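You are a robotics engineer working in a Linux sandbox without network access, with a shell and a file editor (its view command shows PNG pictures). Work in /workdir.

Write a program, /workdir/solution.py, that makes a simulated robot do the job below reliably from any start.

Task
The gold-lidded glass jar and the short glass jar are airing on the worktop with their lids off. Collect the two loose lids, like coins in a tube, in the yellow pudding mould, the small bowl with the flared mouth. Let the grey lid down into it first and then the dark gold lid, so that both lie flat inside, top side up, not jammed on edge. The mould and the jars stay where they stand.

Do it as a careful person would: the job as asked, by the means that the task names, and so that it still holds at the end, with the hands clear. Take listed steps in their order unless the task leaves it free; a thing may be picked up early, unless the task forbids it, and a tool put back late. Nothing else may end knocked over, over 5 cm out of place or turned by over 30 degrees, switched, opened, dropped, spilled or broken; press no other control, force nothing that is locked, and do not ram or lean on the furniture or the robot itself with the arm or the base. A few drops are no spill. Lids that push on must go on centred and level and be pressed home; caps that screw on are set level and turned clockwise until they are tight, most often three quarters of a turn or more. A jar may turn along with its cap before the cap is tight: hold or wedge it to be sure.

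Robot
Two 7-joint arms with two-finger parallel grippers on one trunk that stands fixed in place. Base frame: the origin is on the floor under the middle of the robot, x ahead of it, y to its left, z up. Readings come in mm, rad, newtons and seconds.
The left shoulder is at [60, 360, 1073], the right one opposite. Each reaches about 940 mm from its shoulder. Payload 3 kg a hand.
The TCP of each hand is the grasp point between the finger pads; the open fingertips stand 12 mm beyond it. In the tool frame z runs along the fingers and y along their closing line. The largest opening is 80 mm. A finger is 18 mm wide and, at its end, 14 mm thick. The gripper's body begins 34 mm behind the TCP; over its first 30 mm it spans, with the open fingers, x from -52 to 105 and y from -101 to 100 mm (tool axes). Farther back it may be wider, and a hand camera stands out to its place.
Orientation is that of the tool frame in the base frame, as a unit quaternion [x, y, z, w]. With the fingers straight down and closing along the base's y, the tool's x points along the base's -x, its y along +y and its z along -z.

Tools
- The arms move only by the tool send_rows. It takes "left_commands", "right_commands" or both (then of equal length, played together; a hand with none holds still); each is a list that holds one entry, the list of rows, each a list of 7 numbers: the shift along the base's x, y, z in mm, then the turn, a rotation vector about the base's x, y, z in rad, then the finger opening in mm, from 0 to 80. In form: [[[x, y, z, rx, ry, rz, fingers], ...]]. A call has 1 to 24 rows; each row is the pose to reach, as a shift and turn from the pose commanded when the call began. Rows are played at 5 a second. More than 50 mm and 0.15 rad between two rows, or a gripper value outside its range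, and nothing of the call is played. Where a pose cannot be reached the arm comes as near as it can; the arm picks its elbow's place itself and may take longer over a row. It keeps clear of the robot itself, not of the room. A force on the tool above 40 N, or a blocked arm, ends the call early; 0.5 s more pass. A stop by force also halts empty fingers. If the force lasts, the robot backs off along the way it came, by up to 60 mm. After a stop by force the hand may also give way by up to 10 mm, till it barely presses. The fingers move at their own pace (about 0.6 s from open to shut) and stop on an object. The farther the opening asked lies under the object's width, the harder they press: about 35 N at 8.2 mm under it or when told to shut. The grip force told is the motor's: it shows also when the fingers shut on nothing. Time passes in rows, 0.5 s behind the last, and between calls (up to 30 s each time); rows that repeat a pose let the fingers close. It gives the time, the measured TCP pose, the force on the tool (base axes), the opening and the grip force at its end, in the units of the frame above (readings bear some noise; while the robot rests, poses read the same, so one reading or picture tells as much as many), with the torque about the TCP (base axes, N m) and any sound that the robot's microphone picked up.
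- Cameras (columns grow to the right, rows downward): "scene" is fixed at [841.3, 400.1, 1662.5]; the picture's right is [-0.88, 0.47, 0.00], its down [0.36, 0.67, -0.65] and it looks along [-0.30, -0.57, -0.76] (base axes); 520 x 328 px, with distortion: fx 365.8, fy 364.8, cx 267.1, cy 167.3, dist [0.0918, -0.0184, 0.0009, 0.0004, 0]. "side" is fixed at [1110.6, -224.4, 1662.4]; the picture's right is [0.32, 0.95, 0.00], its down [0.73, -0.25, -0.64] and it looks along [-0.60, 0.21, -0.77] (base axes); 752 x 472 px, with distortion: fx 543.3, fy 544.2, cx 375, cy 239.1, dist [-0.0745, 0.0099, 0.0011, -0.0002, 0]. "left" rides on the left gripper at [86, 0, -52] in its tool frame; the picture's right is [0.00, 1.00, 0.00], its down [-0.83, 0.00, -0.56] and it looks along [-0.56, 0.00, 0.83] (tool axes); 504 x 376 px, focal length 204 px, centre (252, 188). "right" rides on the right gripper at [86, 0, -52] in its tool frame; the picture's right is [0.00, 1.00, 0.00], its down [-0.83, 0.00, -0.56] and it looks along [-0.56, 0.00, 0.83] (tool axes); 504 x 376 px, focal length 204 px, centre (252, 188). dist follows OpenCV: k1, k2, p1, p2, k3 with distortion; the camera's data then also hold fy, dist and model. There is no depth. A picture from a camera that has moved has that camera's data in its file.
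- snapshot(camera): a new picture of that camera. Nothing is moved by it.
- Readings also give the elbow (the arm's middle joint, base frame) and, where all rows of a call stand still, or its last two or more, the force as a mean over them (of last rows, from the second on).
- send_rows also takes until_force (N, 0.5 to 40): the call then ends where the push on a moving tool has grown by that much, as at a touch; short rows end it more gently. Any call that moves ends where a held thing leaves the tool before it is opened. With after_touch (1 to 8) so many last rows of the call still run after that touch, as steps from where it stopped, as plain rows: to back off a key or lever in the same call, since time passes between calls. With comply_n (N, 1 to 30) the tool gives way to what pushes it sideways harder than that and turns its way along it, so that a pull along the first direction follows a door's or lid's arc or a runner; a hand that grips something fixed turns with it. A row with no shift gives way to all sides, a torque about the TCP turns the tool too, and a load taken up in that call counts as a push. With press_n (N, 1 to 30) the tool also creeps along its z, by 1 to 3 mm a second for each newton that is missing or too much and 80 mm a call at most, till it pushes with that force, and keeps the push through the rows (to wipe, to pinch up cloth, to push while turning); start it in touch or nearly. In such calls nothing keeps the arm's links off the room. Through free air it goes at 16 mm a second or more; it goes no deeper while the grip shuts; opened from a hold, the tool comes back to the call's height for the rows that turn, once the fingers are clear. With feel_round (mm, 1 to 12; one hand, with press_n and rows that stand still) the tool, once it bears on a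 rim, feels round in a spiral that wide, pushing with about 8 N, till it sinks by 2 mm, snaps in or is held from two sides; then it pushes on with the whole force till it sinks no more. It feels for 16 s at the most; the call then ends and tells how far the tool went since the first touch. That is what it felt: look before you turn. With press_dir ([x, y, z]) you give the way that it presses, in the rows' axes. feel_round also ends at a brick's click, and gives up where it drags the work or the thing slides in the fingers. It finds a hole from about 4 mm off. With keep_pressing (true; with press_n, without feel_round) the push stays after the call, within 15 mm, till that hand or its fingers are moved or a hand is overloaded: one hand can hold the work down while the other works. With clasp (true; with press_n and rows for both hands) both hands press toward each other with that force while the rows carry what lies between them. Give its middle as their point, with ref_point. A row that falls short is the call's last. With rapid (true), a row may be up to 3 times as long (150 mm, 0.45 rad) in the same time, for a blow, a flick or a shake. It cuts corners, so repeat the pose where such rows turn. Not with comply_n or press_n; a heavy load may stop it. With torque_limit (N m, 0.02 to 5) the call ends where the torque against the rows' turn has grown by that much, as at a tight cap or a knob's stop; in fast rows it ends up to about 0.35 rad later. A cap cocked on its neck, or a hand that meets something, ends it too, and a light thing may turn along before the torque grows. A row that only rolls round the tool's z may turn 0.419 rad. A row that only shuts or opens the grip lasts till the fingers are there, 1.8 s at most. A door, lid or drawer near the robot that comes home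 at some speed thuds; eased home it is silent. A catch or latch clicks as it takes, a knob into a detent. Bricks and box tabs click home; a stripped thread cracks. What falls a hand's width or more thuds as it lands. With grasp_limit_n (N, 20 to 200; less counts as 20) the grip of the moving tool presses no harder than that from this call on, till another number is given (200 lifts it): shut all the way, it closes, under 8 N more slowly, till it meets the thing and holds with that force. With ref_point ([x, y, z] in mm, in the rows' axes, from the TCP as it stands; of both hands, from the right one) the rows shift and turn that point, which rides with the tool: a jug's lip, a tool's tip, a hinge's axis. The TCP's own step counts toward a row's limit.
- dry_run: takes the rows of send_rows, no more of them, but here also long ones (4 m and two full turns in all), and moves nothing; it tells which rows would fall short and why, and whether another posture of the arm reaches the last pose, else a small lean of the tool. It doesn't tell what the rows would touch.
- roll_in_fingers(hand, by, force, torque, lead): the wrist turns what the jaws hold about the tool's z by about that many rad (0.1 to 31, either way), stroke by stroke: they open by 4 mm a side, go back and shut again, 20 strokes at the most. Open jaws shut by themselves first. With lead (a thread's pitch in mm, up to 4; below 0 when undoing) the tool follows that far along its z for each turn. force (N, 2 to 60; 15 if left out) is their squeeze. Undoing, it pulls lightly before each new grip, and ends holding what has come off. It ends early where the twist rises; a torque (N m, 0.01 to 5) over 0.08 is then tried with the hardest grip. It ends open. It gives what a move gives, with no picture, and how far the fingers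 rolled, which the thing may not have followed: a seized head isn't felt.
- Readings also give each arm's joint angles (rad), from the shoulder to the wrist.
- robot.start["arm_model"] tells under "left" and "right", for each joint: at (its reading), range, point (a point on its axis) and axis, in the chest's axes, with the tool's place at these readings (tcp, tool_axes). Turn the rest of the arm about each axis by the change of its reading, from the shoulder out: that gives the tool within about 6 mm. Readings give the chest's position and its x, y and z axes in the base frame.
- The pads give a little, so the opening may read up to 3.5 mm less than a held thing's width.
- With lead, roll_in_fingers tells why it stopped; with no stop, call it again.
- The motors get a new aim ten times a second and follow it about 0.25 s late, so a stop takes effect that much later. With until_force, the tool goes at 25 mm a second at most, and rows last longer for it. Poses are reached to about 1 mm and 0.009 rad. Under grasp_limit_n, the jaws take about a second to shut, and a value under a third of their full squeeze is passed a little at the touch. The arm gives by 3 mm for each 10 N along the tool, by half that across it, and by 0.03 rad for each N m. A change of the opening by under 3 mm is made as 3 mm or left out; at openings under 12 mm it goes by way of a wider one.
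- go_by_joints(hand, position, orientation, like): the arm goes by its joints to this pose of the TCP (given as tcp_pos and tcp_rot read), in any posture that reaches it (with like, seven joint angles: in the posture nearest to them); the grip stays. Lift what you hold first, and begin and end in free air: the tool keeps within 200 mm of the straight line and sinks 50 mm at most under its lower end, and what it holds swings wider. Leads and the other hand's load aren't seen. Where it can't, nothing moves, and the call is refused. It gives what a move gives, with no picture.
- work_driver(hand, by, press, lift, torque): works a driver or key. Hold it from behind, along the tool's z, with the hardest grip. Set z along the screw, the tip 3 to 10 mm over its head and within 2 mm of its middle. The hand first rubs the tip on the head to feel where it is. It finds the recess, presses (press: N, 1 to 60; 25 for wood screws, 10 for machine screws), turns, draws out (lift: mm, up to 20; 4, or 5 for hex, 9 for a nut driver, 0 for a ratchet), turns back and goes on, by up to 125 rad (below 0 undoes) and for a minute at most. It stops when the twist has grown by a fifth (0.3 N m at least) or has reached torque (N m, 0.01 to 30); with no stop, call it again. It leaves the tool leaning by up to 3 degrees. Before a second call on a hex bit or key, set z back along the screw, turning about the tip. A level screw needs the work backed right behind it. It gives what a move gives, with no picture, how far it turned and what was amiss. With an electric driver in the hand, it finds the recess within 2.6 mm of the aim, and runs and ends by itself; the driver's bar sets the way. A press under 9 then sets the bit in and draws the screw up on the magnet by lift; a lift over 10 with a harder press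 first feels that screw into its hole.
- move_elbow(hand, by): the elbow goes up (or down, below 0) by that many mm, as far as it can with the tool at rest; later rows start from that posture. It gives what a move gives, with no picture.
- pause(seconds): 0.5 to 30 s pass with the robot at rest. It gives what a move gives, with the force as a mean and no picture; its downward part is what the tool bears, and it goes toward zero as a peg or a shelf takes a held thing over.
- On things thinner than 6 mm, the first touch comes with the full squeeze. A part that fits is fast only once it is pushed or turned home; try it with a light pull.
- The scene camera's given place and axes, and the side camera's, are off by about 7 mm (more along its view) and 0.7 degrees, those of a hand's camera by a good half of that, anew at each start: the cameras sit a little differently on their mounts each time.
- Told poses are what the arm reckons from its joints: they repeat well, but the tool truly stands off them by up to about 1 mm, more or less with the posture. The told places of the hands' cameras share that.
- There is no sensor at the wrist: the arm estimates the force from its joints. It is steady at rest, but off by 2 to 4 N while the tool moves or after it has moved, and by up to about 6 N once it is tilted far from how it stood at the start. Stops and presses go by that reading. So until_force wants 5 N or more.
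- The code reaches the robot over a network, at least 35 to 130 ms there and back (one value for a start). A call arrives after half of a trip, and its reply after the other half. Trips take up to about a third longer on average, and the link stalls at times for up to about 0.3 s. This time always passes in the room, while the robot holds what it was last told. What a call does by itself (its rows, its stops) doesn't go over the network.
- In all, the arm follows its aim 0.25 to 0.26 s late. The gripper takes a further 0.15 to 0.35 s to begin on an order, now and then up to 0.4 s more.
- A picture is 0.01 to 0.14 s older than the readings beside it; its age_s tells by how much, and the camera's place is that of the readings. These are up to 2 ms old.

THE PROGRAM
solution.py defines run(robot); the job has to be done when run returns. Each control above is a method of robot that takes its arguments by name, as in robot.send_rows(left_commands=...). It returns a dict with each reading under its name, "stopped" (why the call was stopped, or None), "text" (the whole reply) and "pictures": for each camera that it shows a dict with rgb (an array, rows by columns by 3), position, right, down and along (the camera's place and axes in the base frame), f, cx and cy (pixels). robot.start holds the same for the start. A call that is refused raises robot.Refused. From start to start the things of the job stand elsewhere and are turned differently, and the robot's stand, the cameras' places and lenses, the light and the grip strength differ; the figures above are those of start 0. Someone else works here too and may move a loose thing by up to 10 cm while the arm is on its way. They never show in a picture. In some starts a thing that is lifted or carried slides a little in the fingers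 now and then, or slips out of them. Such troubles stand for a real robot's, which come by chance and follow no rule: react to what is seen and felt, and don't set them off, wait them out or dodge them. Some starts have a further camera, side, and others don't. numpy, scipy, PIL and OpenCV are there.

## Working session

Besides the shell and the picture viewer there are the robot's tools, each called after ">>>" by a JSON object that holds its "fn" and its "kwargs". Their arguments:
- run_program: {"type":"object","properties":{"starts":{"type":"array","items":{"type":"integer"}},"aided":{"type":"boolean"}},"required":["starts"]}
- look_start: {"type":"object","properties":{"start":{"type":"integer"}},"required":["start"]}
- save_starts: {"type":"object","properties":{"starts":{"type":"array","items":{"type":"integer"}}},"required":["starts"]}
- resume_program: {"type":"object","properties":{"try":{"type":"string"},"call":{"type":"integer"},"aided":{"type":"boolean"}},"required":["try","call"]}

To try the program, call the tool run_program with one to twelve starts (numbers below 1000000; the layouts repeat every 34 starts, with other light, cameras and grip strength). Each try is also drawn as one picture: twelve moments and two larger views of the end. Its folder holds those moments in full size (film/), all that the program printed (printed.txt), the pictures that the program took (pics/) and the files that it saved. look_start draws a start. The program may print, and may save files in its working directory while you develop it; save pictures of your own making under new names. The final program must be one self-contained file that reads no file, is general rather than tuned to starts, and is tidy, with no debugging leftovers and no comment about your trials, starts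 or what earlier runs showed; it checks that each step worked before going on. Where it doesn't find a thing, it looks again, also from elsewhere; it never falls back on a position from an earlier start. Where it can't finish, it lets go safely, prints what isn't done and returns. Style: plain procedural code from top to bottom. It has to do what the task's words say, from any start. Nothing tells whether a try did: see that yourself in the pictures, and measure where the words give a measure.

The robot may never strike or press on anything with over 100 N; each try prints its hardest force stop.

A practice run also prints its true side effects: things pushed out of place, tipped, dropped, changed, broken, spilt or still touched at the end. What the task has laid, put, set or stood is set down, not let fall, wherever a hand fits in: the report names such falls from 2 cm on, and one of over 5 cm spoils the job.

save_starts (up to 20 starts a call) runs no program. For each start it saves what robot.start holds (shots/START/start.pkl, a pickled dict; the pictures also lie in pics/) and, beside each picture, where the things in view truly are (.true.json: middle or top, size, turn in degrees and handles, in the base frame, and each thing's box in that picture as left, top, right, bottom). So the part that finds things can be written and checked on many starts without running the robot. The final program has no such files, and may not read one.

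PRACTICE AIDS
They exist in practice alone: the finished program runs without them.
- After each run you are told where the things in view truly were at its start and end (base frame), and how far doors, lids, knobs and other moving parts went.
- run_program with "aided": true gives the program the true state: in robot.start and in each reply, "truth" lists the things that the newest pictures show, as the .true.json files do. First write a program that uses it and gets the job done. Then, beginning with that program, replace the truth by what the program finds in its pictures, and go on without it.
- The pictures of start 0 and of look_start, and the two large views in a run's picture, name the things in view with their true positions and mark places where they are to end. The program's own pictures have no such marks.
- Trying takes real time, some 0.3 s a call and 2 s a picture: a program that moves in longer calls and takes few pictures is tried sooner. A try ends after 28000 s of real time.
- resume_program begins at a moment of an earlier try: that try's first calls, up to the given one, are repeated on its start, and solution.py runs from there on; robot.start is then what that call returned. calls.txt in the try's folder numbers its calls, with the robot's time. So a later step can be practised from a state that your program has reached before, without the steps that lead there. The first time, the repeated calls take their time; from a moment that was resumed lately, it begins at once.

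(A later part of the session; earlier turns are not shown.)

```bash
cd /workdir && cat core.py
```

```text
"""Let the grey lid and then the dark gold lid down flat into the yellow pudding mould.

Lengths are in mm and angles in degrees. A hand's pose is its TCP position, a yaw (where the
fingers head, about the base's z) and a tilt about the closing line (fingers leaning that way).
"""
import cv2
import numpy as np
from scipy.ndimage import map_coordinates
from scipy.spatial.transform import Rotation
from scipy.special import expit

UP = np.array([0.0, 0.0, 1.0])
FINGERS_DOWN = Rotation.from_quat([0, 1, 0, 0])
WORKTOP = 900.0
TRAVEL = WORKTOP + 95
SHAPES = {"mould": (45.0, 58.5, 60.5), "grey": (34.3, 34.3, 12.0), "gold": (32.5, 32.5, 12.0)}
SHOULDERS = {"left": np.array([60.0, 360.0, 1073.0]), "right": np.array([60.0, -360.0, 1073.0])}
LONGEST_STRETCH = 713.0


# ---------------------------------------------------------------- shapes

def circle(centre, radius, axis=UP, count=72):
    first = np.cross([0.0, 1.0, 0.0], axis)
    first /= np.linalg.norm(first)
    angles = np.linspace(0, 2 * np.pi, count, endpoint=False)[:, None]
    return centre + radius * (np.cos(angles) * first + np.sin(angles) * np.cross(axis, first))


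def solid(name, centre, axis=UP):
    """The foot and top circles of a thing."""
    foot, top, height = SHAPES[name]
    return np.vstack([circle(centre - axis * height / 2, foot, axis), circle(centre + axis * height / 2, top, axis)])


def grid(xs, ys, zs):
    return np.stack(np.meshgrid(xs, ys, zs), -1).reshape(-1, 3).astype(float)


def facing(yaw, tilt):
    return Rotation.from_euler("ZY", [yaw, -tilt], degrees=True) * FINGERS_DOWN


def finger_points(gap):
    """The outer faces of the cranked fingers, in the tool frame."""
    behind = np.arange(-12, 35, 1.5)
    thickness = np.interp(behind, [-12, 6, 24], [14, 15, 26.5])
    width = np.interp(behind, [-12, -9, 34], [7, 9, 11])
    return np.vstack([np.c_[across * width, side * (gap / 2 + thickness), -behind]
                      for side in (-1, 1) for across in (-1, 0, 1)])


def body_points():
    """The undersides of the gripper's body, the block on its back and the camera, in the tool frame."""
    along = np.linspace(-101, 101, 41)
    narrow = np.linspace(-20, 20, 5)
    return np.vstack([grid(np.linspace(-22, 22, 9), along, [-34]), grid([-26, 26], along, [-46]),
                      grid([-32, 32], along, [-70]), grid(np.linspace(-53, -28, 7), narrow, [-45]),
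                      grid([-53], narrow, [-55, -65]), grid([72], narrow, [-60]),
                      grid([80], narrow, [-54]), grid([90], narrow, [-48]), grid([106], narrow, [-68])])


# ---------------------------------------------------------------- pictures

def project(picture, points):
    offset = np.asarray(points, float) - picture["position"]
    depth = np.maximum(offset @ picture["along"], 1.0)
    x, y = offset @ picture["right"] / depth, offset @ picture["down"] / depth
    if picture.get("dist") is not None:
        k1, k2, p1, p2, k3 = picture["dist"]
        r = np.minimum(x * x + y * y, 1.5)
        radial = 1 + k1 * r + k2 * r ** 2 + k3 * r ** 3
        x, y = (x * radial + 2 * p1 * x * y + p2 * (r + 2 * x * x),
                y * radial + 2 * p2 * x * y + p1 * (r + 2 * y * y))
    return np.stack([picture["cx"] - 0.5 + picture["f"] * x,
                     picture["cy"] - 0.5 + picture.get("fy", picture["f"]) * y], -1)


def sample(image, pixels):
    return map_coordinates(image, [pixels[..., 1], pixels[..., 0]], order=1, cval=0.0)


def with_colours(picture):
    """Add how much each pixel looks like each thing, judged against the worktop's wood."""
    logs = np.log(cv2.GaussianBlur(picture["rgb"].astype(np.float32), (0, 0), 0.8) + 6)
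    tones = np.dstack([logs[..., 1] - logs[..., 0], logs[..., 2] - logs[..., 1], logs[..., 1]])
    pixels = project(picture, grid(np.arange(620, 1000, 5), np.arange(-450, 400, 5), [WORKTOP]))
    spots = np.stack([sample(tones[..., k], pixels) for k in range(3)], 1)
    wood = np.array([-0.21, -0.32, 4.8])
    for width in (0.13, 0.06):
        green, blue, light = (spots - wood).T
        plain = (abs(green - 0.55 * blue) < width) & (abs(blue) < 0.14) & (abs(light) < 0.7)
        if plain.sum() > 50:
            wood = np.median(spots[plain], 0)
    green, blue, light = np.moveaxis(tones - wood, -1, 0)
    yellow = expit((green - 0.55 * blue - 0.10) / 0.015) * expit(-blue / 0.02)
    return dict(picture, tones=(green, blue, light), mould=yellow,
                gold=yellow * expit((green - 0.04) / 0.012) * expit((0.25 - light) / 0.05),
                grey=(expit((green - 0.075) / 0.015) * expit((blue - 0.04) / 0.02)
                      * expit((0.33 - blue) / 0.03) * expit((0.3 - light) / 0.05)),
                wood=expit((0.07 - green) / 0.015) * (1 - yellow),
                seen=np.ones(green.shape, np.float32))


def hide(picture, points):
    """The picture without the part that the hull of these points covers."""
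    seen = picture["seen"].copy()
    hull = cv2.convexHull(np.clip(project(picture, points), -3000, 3000).round().astype(np.int32))
    cv2.fillConvexPoly(seen, hull, 0.0)
    cv2.polylines(seen, [hull], True, 0.0, 5)
    return dict(picture, seen=seen)


def camera_shift(picture, position, turn, gap):
    """How far a hand's camera sits off its told place (tool axes), from the edges of the black pads."""
    light = np.log(cv2.GaussianBlur(picture["rgb"].mean(2).astype(np.float32), (0, 0), 0.8) + 20)
    sides, face = np.array([-1, 1]), gap / 2 + 8.6
    edges = np.vstack([grid([10.1], sides * face, np.linspace(-3.3, 7.7, 12)),
                       grid(np.linspace(-4.9, 8.1, 12), sides * face, [-5.3])])
    outward = np.sign(edges[:, 1:2]) * [0, 0.8, 0]
    shift = np.zeros(3)
    for step, count in ((1.0, 11), (0.25, 5), (0.1, 3)):
        steps = np.arange(-count, count + 1) * step
        shifts = shift + grid(steps, steps, steps)
        white, black = (sample(light, project(picture, position + (edges + sign * outward - shifts[:, None])
                                              @ turn.as_matrix().T)) for sign in (1, -1))
        shift = shifts[(white - black).mean(1).argmax()]
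    return shift


def candidates(picture, name):
    """The places on the worktop that look most like the thing, each with a score from 0 to 1."""
    step, (_, radius, height) = 4.0, SHAPES[name]
    x, y = np.meshgrid(np.arange(400, 1120, step), np.arange(-600, 600, step), indexing="ij")
    pixels = project(picture, np.dstack([x, y, np.full(x.shape, WORKTOP + height)]))
    seen = sample(picture["seen"], pixels)
    distance = np.hypot(*np.meshgrid(*[np.arange(-20, 21) * step] * 2))

    def ring_mean(image, inner, outer):
        kernel = ((distance >= inner) & (distance <= outer)).astype(np.float32)
        share, total = (cv2.filter2D(layer, -1, kernel / kernel.sum(), borderType=cv2.BORDER_CONSTANT)
                        for layer in (seen, seen * sample(image, pixels)))
        return total / np.maximum(share, 0.35)

    if name == "mould":
        score = ring_mean(picture[name], 44, radius - 2) * (1 - ring_mean(picture[name], radius + 2, radius + 14))
    else:
        score = ring_mean(picture[name], 0, radius - 2) * ring_mean(picture["wood"], radius + 4, radius + 20) ** 2
    score[x > 1020] = 0
    found = []
    for _ in range(2):
        best = np.unravel_index(score.argmax(), score.shape)
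        found.append((np.array([x[best], y[best], WORKTOP + height / 2]), score[best]))
        score[np.hypot(x - x[best], y - y[best]) < radius] = 0
    return found


def fit_outline(picture, name, centre, axis=UP, yaw=0.0, slack=(30, 30, 0.01, 0.01, 0.01)):
    """Move a thing's outline onto the edges in a picture.

    slack is how far it may be off: along x, y, z and about x, y of a frame turned by yaw.
    """
    frame = Rotation.from_euler("z", yaw, degrees=True)

    def placed(change):
        lean = Rotation.from_rotvec(frame.apply([*change[3:], 0]), degrees=True)
        return centre + frame.apply(change[:3]), lean.apply(axis)

    change, slack = np.zeros(5), np.array(slack, float)
    scale = picture["f"] / np.linalg.norm(centre - picture["position"])
    for reach in (12, 7, 4, 2.5, 2.5):
        corners = project(picture, solid(name, *placed(change)))
        starts = cv2.convexHull(corners.astype(np.float32), returnPoints=False)[:, 0]
        ends = np.roll(starts, -1)
        middles = (corners[starts] + corners[ends]) / 2
        normals = (corners[ends] - corners[starts]) @ [[0, -1], [1, 0]]
        normals /= np.linalg.norm(normals, axis=1, keepdims=True) + 1e-9
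        normals *= np.sign(np.sum(normals * (middles - middles.mean(0)), 1))[:, None]
        span = max(reach * scale, 2.0)
        steps = np.arange(-span, span + 0.01, 0.25)

        def profile(image, shift):
            return sample(image, middles[:, None] + normals[:, None] * (steps + shift)[:, None])

        in_view = profile(picture["seen"], -2) * profile(picture["seen"], 2) > 0.99
        contrast = np.sqrt(sum((weight * (profile(tone, 1) - profile(tone, -1))) ** 2
                               for weight, tone in zip((4.0, 2.0, 0.5), picture["tones"])))
        contrast *= in_view * (0.1 + np.clip(profile(picture[name], -2.5) - profile(picture[name], 2.5), 0, 1))
        best = (contrast * np.exp(-0.5 * (steps / span) ** 2)).argmax(1)
        peak = contrast[np.arange(len(best)), best]
        crest = np.clip(contrast - 0.6 * peak[:, None], 0, None) * (abs(steps - steps[best][:, None]) <= 1.5)
        misses = crest @ steps / (crest.sum(1) + 1e-9)
        visible = in_view[:, len(steps) // 2]
        weights = visible * np.clip((peak - 0.04) / 0.08, 0, 1)

        nudged = [project(picture, solid(name, *placed(change + 0.1 * unit))) for unit in np.eye(5)]
        slopes = np.stack([np.sum(((moved[starts] + moved[ends]) / 2 - middles) * normals, 1) / 0.1
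                           for moved in nudged], 1)
        update = np.zeros(5)
        for tolerance in np.geomspace(span, max(span / 5, 0.7), 6):
            trust = weights / (1 + ((misses - slopes @ update) / tolerance) ** 2) ** 2 / 8
            update = np.linalg.solve((slopes.T * trust) @ slopes + np.diag(slack ** -2),
                                     (slopes.T * trust) @ misses - change / slack ** 2)
        change = change + update
    agrees = (weights > 0.3) & (abs(misses - slopes @ update) < max(1.5 * scale, 1.2))
    centre, axis = placed(change)
    return {"centre": centre, "axis": axis, "visible": visible.mean(), "agreeing": agrees.sum() / max(visible.sum(), 1),
            "dbg": (middles, normals, misses, weights, agrees, scale)}


def locate(picture, name):
    """The middle of a thing that stands on the worktop, or None if this picture doesn't show it well."""
    for centre, score in candidates(picture, name):
        if score > 0.5:
            fit = fit_outline(picture, name, centre)
            if fit["agreeing"] > 0.45 and fit["visible"] > 0.35:
                return fit["centre"]
    return None


# ---------------------------------------------------------------- the robot

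def tool_pose(job, hand):
    return np.array(job["read"][hand + "_tcp_pos"]), Rotation.from_quat(job["read"][hand + "_tcp_rot"])


def tool_angles(job, hand):
    yaw, pitch, _ = (tool_pose(job, hand)[1] * FINGERS_DOWN.inv()).as_euler("ZYX", degrees=True)
    return yaw, -pitch


def opening(job, hand):
    return job["read"][hand + "_finger_gap"]


def send(job, hand, rows, **options):
    job["read"] = job["robot"].send_rows(**{hand + "_commands": [np.array(rows).tolist()]}, **options)
    return not job["read"]["stopped"]


def move(job, hand, position, angles=None, pace=40.0, **options):
    """Go straight to a pose, by pace mm a row, with the fingers as they are. True if the hand got there."""
    while True:
        start, turn = tool_pose(job, hand)
        first = np.array(tool_angles(job, hand))
        swing = np.zeros(2) if angles is None else angles - first
        count = int(max(np.linalg.norm(position - start) / pace, np.linalg.norm(swing) / 7)) + 1
        rows = [[*(position - start) * share, *(facing(*first + swing * share) * turn.inv()).as_rotvec(), job["gap"][hand]]
                for share in np.arange(1, min(count, 22) + 1) / count]
        if not send(job, hand, rows + rows[-1:], **options):
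            return False
        if np.linalg.norm(tool_pose(job, hand)[0] - start - rows[-1][:3]) > 4:
            return False
        if count <= 22:
            return True


def set_fingers(job, hand, gap):
    job["gap"][hand] = gap
    send(job, hand, [[0, 0, 0, 0, 0, 0, gap]] * 4)


def rise(job, hand):
    position = tool_pose(job, hand)[0]
    if position[2] < TRAVEL - 3:
        move(job, hand, np.array([*position[:2], TRAVEL]), pace=20)


def park(job, hand):
    """Take a hand up and back beside the trunk, out of the other's way."""
    place = SHOULDERS[hand] + [400, 0, 130]
    if np.linalg.norm(tool_pose(job, hand)[0] - place) > 20:
        rise(job, hand)
        move(job, hand, place, (0, 0))


def look(job, camera):
    picture = with_colours(job["robot"].snapshot(camera=camera)["pictures"][camera])
    if camera not in SHOULDERS:
        return picture
    position, turn = tool_pose(job, camera)
    picture["position"] = picture["position"] + turn.apply(job["shift"][camera])
    half = opening(job, camera) / 2
    parts = [grid([-22, 22], [-101, 101], [-34, -50])]
    for side in (-1, 1):
        root = grid([-10, 10], side * np.array([half, half + 15]), [-6])
        parts.append(np.vstack([root, grid([-9, 9], side * np.array([half, half + 15]), [12])]))
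        parts.append(np.vstack([root, grid([-11, 11], side * np.array([half + 8, half + 28]), [-24, -34])]))
    for part in parts:
        picture = hide(picture, position + turn.apply(part))
    return picture


# ---------------------------------------------------------------- planning

def bearing(hand, place):
    x, y = place[:2] - SHOULDERS[hand][:2]
    return np.degrees(np.arctan2(y, x))


def stretch(hand, position, yaw, tilt):
    """The least distance from shoulder to wrist that this pose takes."""
    along = facing(yaw, tilt).apply(UP)
    flange = position - 207 * along - SHOULDERS[hand]
    return np.hypot(np.linalg.norm(np.cross(flange, along)) - 88, flange @ along)


def grasp_point(lid, tilt):
    """The TCP place at which the lowest corner of the fingertips stays 4 mm over the worktop."""
    lean = np.radians(abs(tilt))
    return np.array([*lid[:2], WORKTOP + 4 + 12 * np.cos(lean) + 7 * np.sin(lean)])


def room_to_grasp(position, yaw, tilt, mould):
    """How far the open hand stays from the mould and the worktop when it comes straight down."""
    body = position + facing(yaw, tilt).apply(body_points())
    hand = np.vstack([body, position + facing(yaw, tilt).apply(finger_points(80))])
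    beside = np.linalg.norm(hand[:, :2] - mould[:2], axis=1) - 60
    return min(np.maximum(beside, 2 * (hand[:, 2] - WORKTOP - 61)).min(), body[:, 2].min() - WORKTOP - 4)


def release_height(place, yaw, tilt, gap, mould):
    """The lowest TCP height at which the hand, opened to gap, still clears the mould's wall and rim."""
    fingers, body = (facing(yaw, tilt).apply(points) for points in (finger_points(gap), body_points()))
    outward = np.linalg.norm(fingers[:, :2] + place[:2] - mould[:2], axis=1) + 0.6
    over_wall = np.minimum((outward - 39.3) / 0.25, 62) - fingers[:, 2]
    over_rim = (64 - body[:, 2])[np.linalg.norm(body[:, :2] + place[:2] - mould[:2], axis=1) < 65]
    return WORKTOP + max(over_wall.max(), over_rim.max())


def plan_grasp(lid, mould, blocked):
    """The hand and the angles at the lid and at the mould that keep the hand upright, clear and within reach."""
    plans = []
    over_lid, over_mould = np.array([*lid[:2], TRAVEL]), np.array([*mould[:2], TRAVEL])
    for hand in SHOULDERS:
        heading = bearing(hand, mould)
        for tilt in np.arange(-30, 31, 2.5):
            slants = [extra for extra in (0, 2.5, 5, 7.5, 10)
                      if stretch(hand, over_mould, heading, tilt + extra) < LONGEST_STRETCH]
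            if not slants:
                continue
            grasp = grasp_point(lid, tilt)
            for swing in np.arange(-90, 91, 7.5):
                yaw = bearing(hand, lid) + swing
                longest = max(stretch(hand, place, yaw, tilt) for place in (grasp, over_lid))
                room = room_to_grasp(grasp, yaw, tilt, mould) if longest < LONGEST_STRETCH else 0
                if room >= 8:
                    cost = (abs(tilt) + 4 * slants[0] + 0.08 * abs(swing) + max(20 - room, 0) + 0.01 * longest
                            + 15 * sum(abs(yaw - other) < 25 for other in blocked))
                    plans.append((cost, hand, (yaw, tilt), (heading, tilt + slants[0])))
    return min(plans)[1:] if plans else None


# ---------------------------------------------------------------- the job

def find(job, name):
    """Look for a thing on the worktop with every camera, and then from other places."""
    for camera in job["cameras"]:
        picture = look(job, camera)
        centre = locate(picture if name == "mould" else hide(picture, solid("mould", job["mould"])), name)
        if centre is not None:
            return centre
    return None


def pick(job, name):
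    lid, blocked = find(job, name), []
    for _ in range(6):
        plan = plan_grasp(lid, job["mould"], blocked)
        print(name, "at", lid.round(1), "mould", job["mould"].round(1), plan)
        hand, angles, angles_at_mould = plan
        park(job, "left" if hand == "right" else "right")
        job["gap"][hand] = 80
        move(job, hand, np.array([*lid[:2], TRAVEL]), angles)
        picture = look(job, hand)
        mould = locate(picture, "mould")
        if mould is not None:
            job["mould"] = mould
        lid = locate(hide(picture, solid("mould", job["mould"])), name)
        if lid is None:
            lid = find(job, name)
            continue
        grasp = grasp_point(lid, angles[1])
        if np.linalg.norm(lid[:2] - tool_pose(job, hand)[0][:2]) > 25 or room_to_grasp(grasp, *angles, job["mould"]) < 6:
            continue
        move(job, hand, np.array([*lid[:2], TRAVEL - 10]), angles)
        move(job, hand, grasp + 20 * UP, angles, pace=20)
        look(job, hand)
        move(job, hand, grasp, angles, pace=4, until_force=8)
        set_fingers(job, hand, 0)
        rise(job, hand)
        return hand, angles, angles_at_mould


def lower(job, name, hand, angles, angles_at_mould):
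    look(job, hand)
    yaw, tilt = angles_at_mould
    in_hand = facing(*angles).inv().apply([[0, 0, WORKTOP + 6 - grasp_point(job["mould"], angles[1])[2]], UP])
    move(job, hand, np.array([*job["mould"][:2], TRAVEL]), angles_at_mould, pace=30)
    for _ in range(4):
        picture = look(job, hand)
        position, turn = tool_pose(job, hand)
        held = fit_outline(picture, name, position + turn.apply(in_hand[0]), turn.apply(in_hand[1]), yaw, (8, 1, 5, 3, 12))
        job["mould"] = locate(hide(picture, solid(name, held["centre"], held["axis"])), "mould")
        ahead = Rotation.from_euler("z", yaw, degrees=True).apply([1, 0, 0])
        place = job["mould"] - ahead * ((held["centre"] - position) @ ahead)
        place[2] = TRAVEL
        near = np.linalg.norm(place - position) < 4
        move(job, hand, place, angles_at_mould)
        if near:
            break
    gap = max(2 * SHAPES[name][0] + 3, opening(job, hand) + 3.2)
    place[2] = release_height(place, yaw, tilt, gap, job["mould"])
    print("release", place.round(1), gap)
    move(job, hand, place, angles_at_mould, pace=4, until_force=8)
    look(job, hand)
    set_fingers(job, hand, gap)
    set_fingers(job, hand, gap - 10)
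    rise(job, hand)
    set_fingers(job, hand, 80)
    look(job, hand)
    offset = job["mould"][:2] - SHOULDERS[hand][:2]
    reach = np.linalg.norm(offset)
    move(job, hand, np.array([*SHOULDERS[hand][:2] + offset * min(reach + 30, 760) / reach, WORKTOP + 160]), (yaw, 0))
    look(job, hand)


def run(robot):
    job = {"robot": robot, "read": robot.start, "gap": {"left": 80, "right": 80}, "shift": {},
           "cameras": [camera for camera in ("scene", "side", "left", "right") if camera in robot.start["pictures"]]}
    for hand in SHOULDERS:
        job["shift"][hand] = camera_shift(robot.start["pictures"][hand], *tool_pose(job, hand), opening(job, hand))
    job["mould"] = find(job, "mould")
    for name in ("grey", "gold"):
        lower(job, name, *pick(job, name))
    for hand in SHOULDERS:
        park(job, hand)
```

```bash
cd /workdir && cat shim.py && cat util.py && ls runs && cut -c1-260 runs/006_start0/printed.txt
```

```text
import pickle as _pk
_log=[]
_run,_look,_send,_fit=run,look,send,fit_outline
def _tr(T):
    o={}
    for t in T or []:
        if t['name']=='jar lid': o['grey' if max(t.get('size',[0]))>68 else 'gold']=(t['centre'],t.get('tilt'))
        if t['name']=='pudding mould': o['mould']=(t['centre'],t.get('tilt'))
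        if t['name']=='flan mould' and 'mould' not in o: o['mould']=(t['top'],t.get('tilt'))
    return o
class _R:
    def __init__(s,r): s.r=r; s.start=r.start; s.Refused=r.Refused; s.last=None
    def __getattr__(s,k): return getattr(s.r,k)
    def snapshot(s,camera):
        s.last=s.r.snapshot(camera=camera); return s.last
def look(job,camera):
    p=_look(job,camera); r=job['robot'].last; T=_tr(r.get('truth'))
    _log.append(dict(cam=camera,pic=r['pictures'][camera],read={k:v for k,v in job['read'].items() if k not in('pictures','arm_model','truth')},truth=T,shift=dict(job['shift']),mould=job.get('mould')))
    _pk.dump(_log,open('log.pkl','wb'))
    print('  #look',len(_log)-1,camera,' '.join(f"{k}={v[0]}/{v[1]}" for k,v in sorted(T.items())))
    return p
def fit_outline(picture,name,*a,**k):
    f=_fit(picture,name,*a,**k)
    print('    #fit',name,f['centre'].round(1),'lean %.1f vis %.2f agr %.2f'%(np.degrees(np.arccos(min(1,f['axis'][2]))),f['visible'],f['agreeing']))
    return f
def send(job,hand,rows,**o):
    ok=_send(job,hand,rows,**o); r=job['read']
    print('  #send',r['time'],hand,r[hand+'_tcp_pos'],np.round(tool_angles(job,hand)),'gap',r[hand+'_finger_gap'],r[hand+'_gripper_force'],'F',r[hand+'_ft_force'],(r['stopped'] or '')[:90],[k+':'+str(r[k])[:90] for k in r if any(w in k for w in('sound','heard','reach','short','micro'))] or '')
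    return ok
def run(robot): _run(_R(robot))
import json,pickle,glob,os,numpy as np
def truth(n):
    T={}
    for f in glob.glob(f'shots/{n}/pics/*.true.json'):
        for t in json.load(open(f))['things']:
            k=(t['name'],tuple(t.get('centre',t.get('top'))))
            T.setdefault(k,dict(t,cams=[]))['cams'].append(os.path.basename(f)[4:-10])
    return list(T.values())
def start(n): return pickle.load(open(f'shots/{n}/start.pkl','rb'))
import cv2
def loadpic(f):
    c=json.load(open(f[:-4]+'.json'))
    for k in ('position','right','down','along'): c[k]=np.array(c[k])
    c['rgb']=cv2.imread(f)[:,:,::-1].copy()
    return c
def proj(c,P):
    d=np.asarray(P,float)-c['position']; z=d@c['along']; x=d@c['right']/z; y=d@c['down']/z
    if c.get('dist') is not None:
        k1,k2,p1,p2,k3=c['dist']; r=x*x+y*y; s=1+k1*r+k2*r*r+k3*r**3
        x,y=x*s+2*p1*x*y+p2*(r+2*x*x),y*s+p1*(r+2*y*y)+2*p2*x*y
    return np.stack([c['cx']+c['f']*x,c['cy']+c.get('fy',c['f'])*y],-1)
def rect(c,o,u,v,ur,vr,s):
    U,V=np.meshgrid(np.arange(ur[0],ur[1],1/s),np.arange(vr[0],vr[1],1/s))
    P=np.array(o,float)+U[...,None]*np.array(u)+V[...,None]*np.array(v)
    q=proj(c,P).astype(np.float32)-0.5
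    im=cv2.remap(c['rgb'],q[...,0],q[...,1],cv2.INTER_CUBIC)
    g=im.copy()
    for a in range(int(np.ceil(ur[0]/10))*10,int(ur[1]),10):
        x=int((a-ur[0])*s); cv2.line(g,(x,0),(x,9999),(0,255,255),1); cv2.putText(im,str(a),(x+1,10),0,0.35,(255,0,0));cv2.putText(g,str(a),(x+1,10),0,0.35,(255,0,0))
    for a in range(int(np.ceil(vr[0]/10))*10,int(vr[1]),10):
        x=int((a-vr[0])*s); cv2.line(g,(0,x),(9999,x),(0,255,255),1); cv2.putText(im,str(a),(0,x-1),0,0.35,(255,0,0));cv2.putText(g,str(a),(0,x-1),0,0.35,(255,0,0))
    return cv2.addWeighted(im,0.7,g,0.3,0)
def tpos(n):
    T=truth(n)
    m=np.array([t for t in T if t['name']=='flan mould'][0]['top'][:2])
    L=sorted([t for t in T if t['name']=='jar lid'],key=lambda t:-t['size'][0])
    return dict(mould=m,grey=np.array(L[0]['centre'][:2]),gold=np.array(L[1]['centre'][:2]))
003_start5
004_start9
005_start9
006_start0
006_start17
006_start19
006_start3
006_start4
006_start9
  #look 0 scene gold=[760.0, -210.0, 906.0]/0 grey=[760.0, 100.0, 906.0]/0 mould=[781.0, -76.0, 930.0]/0
    #fit mould [787.9 -85.2 930.3] lean 0.0 vis 1.00 agr 0.78
  #look 1 scene gold=[760.0, -210.0, 906.0]/0 grey=[760.0, 100.0, 906.0]/0 mould=[781.0, -76.0, 930.0]/0
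    #fit grey [766.4  93.7 906. ] lean 0.0 vis 1.00 agr 0.74
grey at [766.4  93.7 906. ] mould [787.9 -85.2 930.3] ('right', (np.float64(47.71269981172628), np.float64(15.0)), (np.float64(20.68281080335254), np.float64(15.0)))
  #send 2.8 left [459.7, 360.2, 1202.9] [ 0. -0.] gap 80.0 0.1 F [-0.6, 0.3, 0.0]  
  #send 6.1 right [766.3, 94.2, 995.1] [48. 15.] gap 80.0 0.0 F [0.4, -0.3, -0.1]  
  #look 2 right gold=[760.0, -210.0, 906.0]/0 grey=[760.0, 100.0, 906.0]/0 mould=[781.0, -76.0, 930.0]/0
    #fit grey [758.9 101.  906. ] lean 0.0 vis 1.00 agr 0.74
  #send 7.4 right [759.3, 100.4, 985.6] [48. 15.] gap 80.0 0.0 F [-1.4, 0.0, 1.6]  
  #send 8.8 right [758.6, 101.1, 936.5] [48. 15.] gap 80.0 0.1 F [-0.2, 0.0, 0.8]  
  #look 3 right gold=[760.0, -210.0, 906.0]/0 grey=[760.0, 100.0, 906.0]/0 mould=[781.0, -76.0, 930.0]/0
  #send 10.8 right [758.4, 100.6, 918.0] [48. 15.] gap 80.0 0.1 F [1.1, -0.3, 2.8]  
  #send 12.6 right [758.5, 100.6, 918.1] [48. 15.] gap 68.3 34.8 F [1.0, -0.3, 2.7]  
  #send 14.2 right [758.5, 100.5, 995.1] [48. 15.] gap 68.3 35.0 F [0.5, 0.8, 0.0]  
  #look 4 right gold=[760.0, -210.0, 906.0]/0 grey=[760.0, 100.0, 983.0]/1 mould=[781.0, -76.0, 930.0]/0
  #send 16.1 right [778.3, -21.1, 994.2] [30. 15.] gap 18.2 0.1 F [0.8, 0.4, 0.8] stopped in row 5 (right hand): the held thing left the tool; the commanded pose is now the 
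  #look 5 right gold=[760.0, -210.0, 906.0]/0 grey=[771.0, 27.0, 906.0]/0 mould=[781.0, -76.0, 930.0]/0
    #fit grey [786.  -18.2 980.5] lean 20.3 vis 0.55 agr 0.45
    #fit mould [780.7 -75.5 930.3] lean 0.0 vis 0.73 agr 0.83
  #send 17.6 right [772.7, -78.2, 995.1] [21. 15.] gap 0.0 26.7 F [0.6, 0.9, 0.6]  
  #look 6 right gold=[760.0, -210.0, 906.0]/0 grey=[771.0, 27.0, 906.0]/0 mould=[781.0, -76.0, 930.0]/0
    #fit grey [771.6 -78.6 983.9] lean 1.7 vis 0.76 agr 0.11
    #fit mould [780.7 -76.  930.3] lean 0.0 vis 0.65 agr 0.69
  #send 18.8 right [781.8, -75.4, 994.5] [21. 15.] gap 0.0 27.1 F [-0.3, -0.8, 0.2]  
  #look 7 right gold=[760.0, -210.0, 906.0]/0 grey=[771.0, 27.0, 906.0]/0 mould=[781.0, -76.0, 930.0]/0
    #fit grey [777.7 -77.  976.7] lean 9.1 vis 0.77 agr 0.16
    #fit mould [777.8 -76.5 930.3] lean 0.0 vis 0.68 agr 0.56
  #send 20.1 right [781.8, -75.7, 995.6] [21. 15.] gap 0.0 27.7 F [-0.2, -1.2, -0.3]  
release [781.9 -74.9 962.2] 71.6
  #send 22.7 right [781.9, -74.7, 962.2] [21. 15.] gap 0.0 26.7 F [0.8, -1.0, 0.8]  
  #look 8 right gold=[760.0, -210.0, 906.0]/0 grey=[771.0, 27.0, 906.0]/0 mould=[781.0, -76.0, 930.0]/0
  #send 25.1 right [781.9, -74.7, 962.3] [21. 15.] gap 71.8 0.0 F [0.9, -1.1, 0.9]  
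  #send 26.9 right [781.9, -74.7, 962.3] [21. 15.] gap 61.8 0.0 F [0.9, -1.0, 0.9]  
  #send 28.1 right [781.6, -74.5, 995.0] [21. 15.] gap 61.8 0.0 F [-0.3, 0.7, -1.0]  
  #send 30.0 right [781.6, -74.4, 994.9] [21. 15.] gap 79.8 0.1 F [-0.4, 0.7, -1.0]  
  #look 9 right gold=[760.0, -210.0, 906.0]/0 grey=[771.0, 27.0, 906.0]/0 mould=[781.0, -76.0, 930.0]/0
  #send 31.5 right [767.6, -80.7, 1059.4] [21.  0.] gap 79.8 0.1 F [-0.2, -0.7, 0.6]  
  #look 10 right gold=[760.0, -210.0, 906.0]/0 grey=[771.0, 27.0, 906.0]/0 mould=[781.0, -76.0, 930.0]/0
  #look 11 scene gold=[760.0, -210.0, 906.0]/0 grey=[771.0, 27.0, 906.0]/0 mould=[781.0, -76.0, 930.0]/0
  #look 12 side gold=[760.0, -210.0, 906.0]/0 grey=[771.0, 27.0, 906.0]/0 mould=[781.0, -76.0, 930.0]/0
    #fit gold [ 755.5 -210.3  906. ] lean 0.0 vis 1.00 agr 0.95
gold at [ 755.5 -210.3  906. ] mould [777.8 -76.5 930.3] ('right', (np.float64(42.149539292236774), np.float64(0.0)), (np.float64(21.55418774242898), np.float64(0.0)))
  #send 33.9 right [755.2, -210.9, 994.9] [42. -0.] gap 79.8 0.1 F [0.2, -0.1, 1.0]  
  #look 13 right gold=[760.0, -210.0, 906.0]/0 grey=[771.0, 27.0, 906.0]/0 mould=[781.0, -76.0, 930.0]/0
    #fit mould [781.1 -72.9 930.3] lean 0.0 vis 0.70 agr 0.94
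    #fit gold [ 759.6 -209.   906. ] lean 0.0 vis 1.00 agr 0.89
  #send 35.1 right [759.7, -208.2, 985.4] [42. -0.] gap 79.8 0.1 F [-1.3, -1.0, -0.5]  
  #send 36.6 right [759.0, -209.5, 935.8] [42.  0.] gap 79.8 0.0 F [0.3, -1.4, 0.3]  
  #look 14 right gold=[760.0, -210.0, 906.0]/0 grey=[771.0, 27.0, 906.0]/0 mould=[781.0, -76.0, 930.0]/0
  #send 38.6 right [760.6, -208.8, 915.9] [42. -0.] gap 79.8 0.2 F [0.0, -1.2, 1.6]  
  #send 40.4 right [760.6, -208.9, 916.0] [42. -0.] gap 64.3 35.2 F [0.0, -1.2, 1.5]  
  #send 42.2 right [760.3, -209.4, 994.9] [42. -0.] gap 14.2 0.0 F [-0.5, 0.7, 0.8] stopped in row 5 (right hand): the held thing left the tool; the commanded pose is now the 
  #look 15 right gold=[752.0, -217.0, 906.0]/0 grey=[771.0, 27.0, 906.0]/0 mould=[781.0, -76.0, 930.0]/0
  #send 44.3 right [780.8, -73.2, 994.8] [22. -0.] gap 0.0 23.6 F [0.3, -1.2, 0.7]  
  #look 16 right gold=[752.0, -217.0, 906.0]/0 grey=[771.0, 27.0, 906.0]/0 mould=[781.0, -76.0, 930.0]/0
    #fit gold [772.8 -76.4 982.9] lean 14.3 vis 0.76 agr 0.36
    #fit mould [777.8 -75.8 930.3] lean 0.0 vis 0.66 agr 0.59
  #send 45.6 right [785.9, -72.8, 994.9] [22. -0.] gap 0.0 23.3 F [-1.7, 0.0, 1.6]  
  #look 17 right gold=[752.0, -217.0, 906.0]/0 grey=[771.0, 27.0, 906.0]/0 mould=[781.0, -76.0, 930.0]/0
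    #fit gold [776.2 -76.7 982.2] lean 16.1 vis 0.78 agr 0.36
    #fit mould [779.2 -76.8 930.3] lean 0.0 vis 0.68 agr 0.72
  #send 46.8 right [788.7, -71.9, 994.8] [22. -0.] gap 0.0 24.2 F [-2.1, 0.6, 0.2]  
release [788.9 -72.9 962. ] 68.0
  #send 49.5 right [789.2, -73.4, 962.9] [22.  0.] gap 0.0 24.4 F [-0.8, 0.5, 1.7]  
  #look 18 right gold=[752.0, -217.0, 906.0]/0 grey=[771.0, 27.0, 906.0]/0 mould=[781.0, -76.0, 930.0]/0
  #send 51.6 right [789.1, -73.4, 962.7] [22.  0.] gap 68.2 0.1 F [-0.8, 0.5, 1.8]  
  #send 53.5 right [789.1, -73.4, 962.7] [22.  0.] gap 58.2 0.1 F [-0.8, 0.5, 1.8]  
  #send 54.7 right [789.2, -73.9, 994.8] [22.  0.] gap 58.2 0.0 F [-1.6, -0.4, -0.3]  
  #send 56.5 right [789.3, -73.9, 994.7] [22.  0.] gap 80.0 0.0 F [-1.5, -0.4, -0.2]  
  #look 19 right gold=[752.0, -217.0, 906.0]/0 grey=[771.0, 27.0, 906.0]/0 mould=[781.0, -76.0, 930.0]/0
  #send 57.9 right [766.9, -80.6, 1060.1] [22. -0.] gap 80.0 0.0 F [1.3, -0.4, -0.5]  
  #look 20 right gold=[752.0, -217.0, 906.0]/0 grey=[771.0, 27.0, 906.0]/0 mould=[781.0, -76.0, 930.0]/0
  #send 61.1 right [460.0, -360.9, 1203.7] [-0. -0.] gap 80.0 0.1 F [2.1, 0.4, 0.4]  
```

```bash
cd /workdir && ls runs/006_start0 runs/006_start0/film | head -40; cut -c1-200 runs/006_start0/calls.txt | head -20; cut -c1-220 runs/006_start19/printed.txt | tail -32
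```

```text
runs/006_start0:
calls.txt
film
film.png
log.pkl
pics
printed.txt
solution.py

runs/006_start0/film:
00_0s.png
01_0s.png
02_6s.png
03_13s.png
04_18s.png
05_23s.png
06_32s.png
07_39s.png
08_44s.png
09_49s.png
10_61s.png
11_61s.png
1 0.3 s snapshot
2 0.5 s snapshot
3 2.8 s send_rows
4 6.1 s send_rows
5 6.3 s snapshot
6 7.4 s send_rows
7 8.8 s send_rows
8 8.9 s snapshot
9 10.8 s send_rows
10 12.6 s send_rows
11 14.2 s send_rows
12 14.4 s snapshot
13 16.1 s send_rows
14 16.3 s snapshot
15 17.6 s send_rows
16 17.7 s snapshot
17 18.8 s send_rows
18 18.9 s snapshot
19 20.1 s send_rows
20 22.7 s send_rows
    #fit gold [ 803.1 -156.   906. ] lean 0.0 vis 1.00 agr 0.95
gold at [ 803.1 -156.   906. ] mould [862.1  36.3 930.3] ('right', (np.float64(15.349118573072893), np.float64(30.0)), (np.float64(26.29322675335639), np.float64(32.5)))
  #send 32.4 left [459.2, 360.0, 1202.8] [ 0. -0.] gap 80.1 0.0 F [0.1, 3.0, -1.8]  
  #send 35.6 right [802.6, -155.9, 994.5] [15. 30.] gap 80.1 0.0 F [-1.4, -1.2, 0.9]  
  #look 11 right gold=[810.0, -160.0, 906.0]/0 grey=[863.0, 37.0, 910.0]/0 mould=[863.0, 36.0, 930.0]/0
    #fit gold [ 808.3 -161.   906. ] lean 0.0 vis 1.00 agr 0.61
  #send 36.9 right [808.7, -161.2, 985.7] [16. 30.] gap 80.1 0.1 F [-0.5, -0.3, 1.1]  
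  #send 38.3 right [808.2, -160.9, 937.1] [15. 30.] gap 80.1 0.1 F [-1.4, -1.4, 0.1]  
  #look 12 right gold=[810.0, -160.0, 906.0]/0 grey=[863.0, 37.0, 910.0]/0 mould=[863.0, 36.0, 930.0]/0
  #send 40.3 right [808.4, -161.0, 918.4] [15. 30.] gap 80.1 0.1 F [-0.2, -1.2, -0.5]  
  #send 41.9 right [808.4, -160.9, 918.4] [15. 30.] gap 63.6 40.1 F [-0.1, -1.2, -0.5]  
  #send 43.5 right [808.3, -161.3, 995.1] [15. 30.] gap 63.6 39.8 F [-1.0, -0.5, -0.7]  
  #look 13 right gold=[810.0, -160.0, 983.0]/0 grey=[863.0, 37.0, 910.0]/0 mould=[863.0, 36.0, 930.0]/0
  #send 45.9 right [862.3, 36.5, 994.5] [26. 33.] gap 63.6 39.7 F [-1.3, -0.9, 1.2]  
  #look 14 right gold=[865.0, 38.0, 983.0]/3 grey=[863.0, 37.0, 910.0]/0 mould=[863.0, 36.0, 930.0]/0
    #fit gold [865.2  37.9 980.6] lean 2.5 vis 0.76 agr 0.45
    #fit mould [856.4  27.8 930.2] lean 0.0 vis 0.74 agr 0.38
Traceback (most recent call last):
  File "solution.py", line 469, in run
    def run(robot): _run(_R(robot))
                    ~~~~^^^^^^^^^^^
  File "solution.py", line 435, in run
    lower(job, name, *pick(job, name))
    ~~~~~^^^^^^^^^^^^^^^^^^^^^^^^^^^^^
  File "solution.py", line 406, in lower
    place = job["mould"] - ahead * ((held["centre"] - position) @ ahead)
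            ~~~~~~~~~~~~~^~~~~~~~~~~~~~~~~~~~~~~~~~~~~~~~~~~~~~~~~~~~~~~
TypeError: unsupported operand type(s) for -: 'NoneType' and 'float'
```

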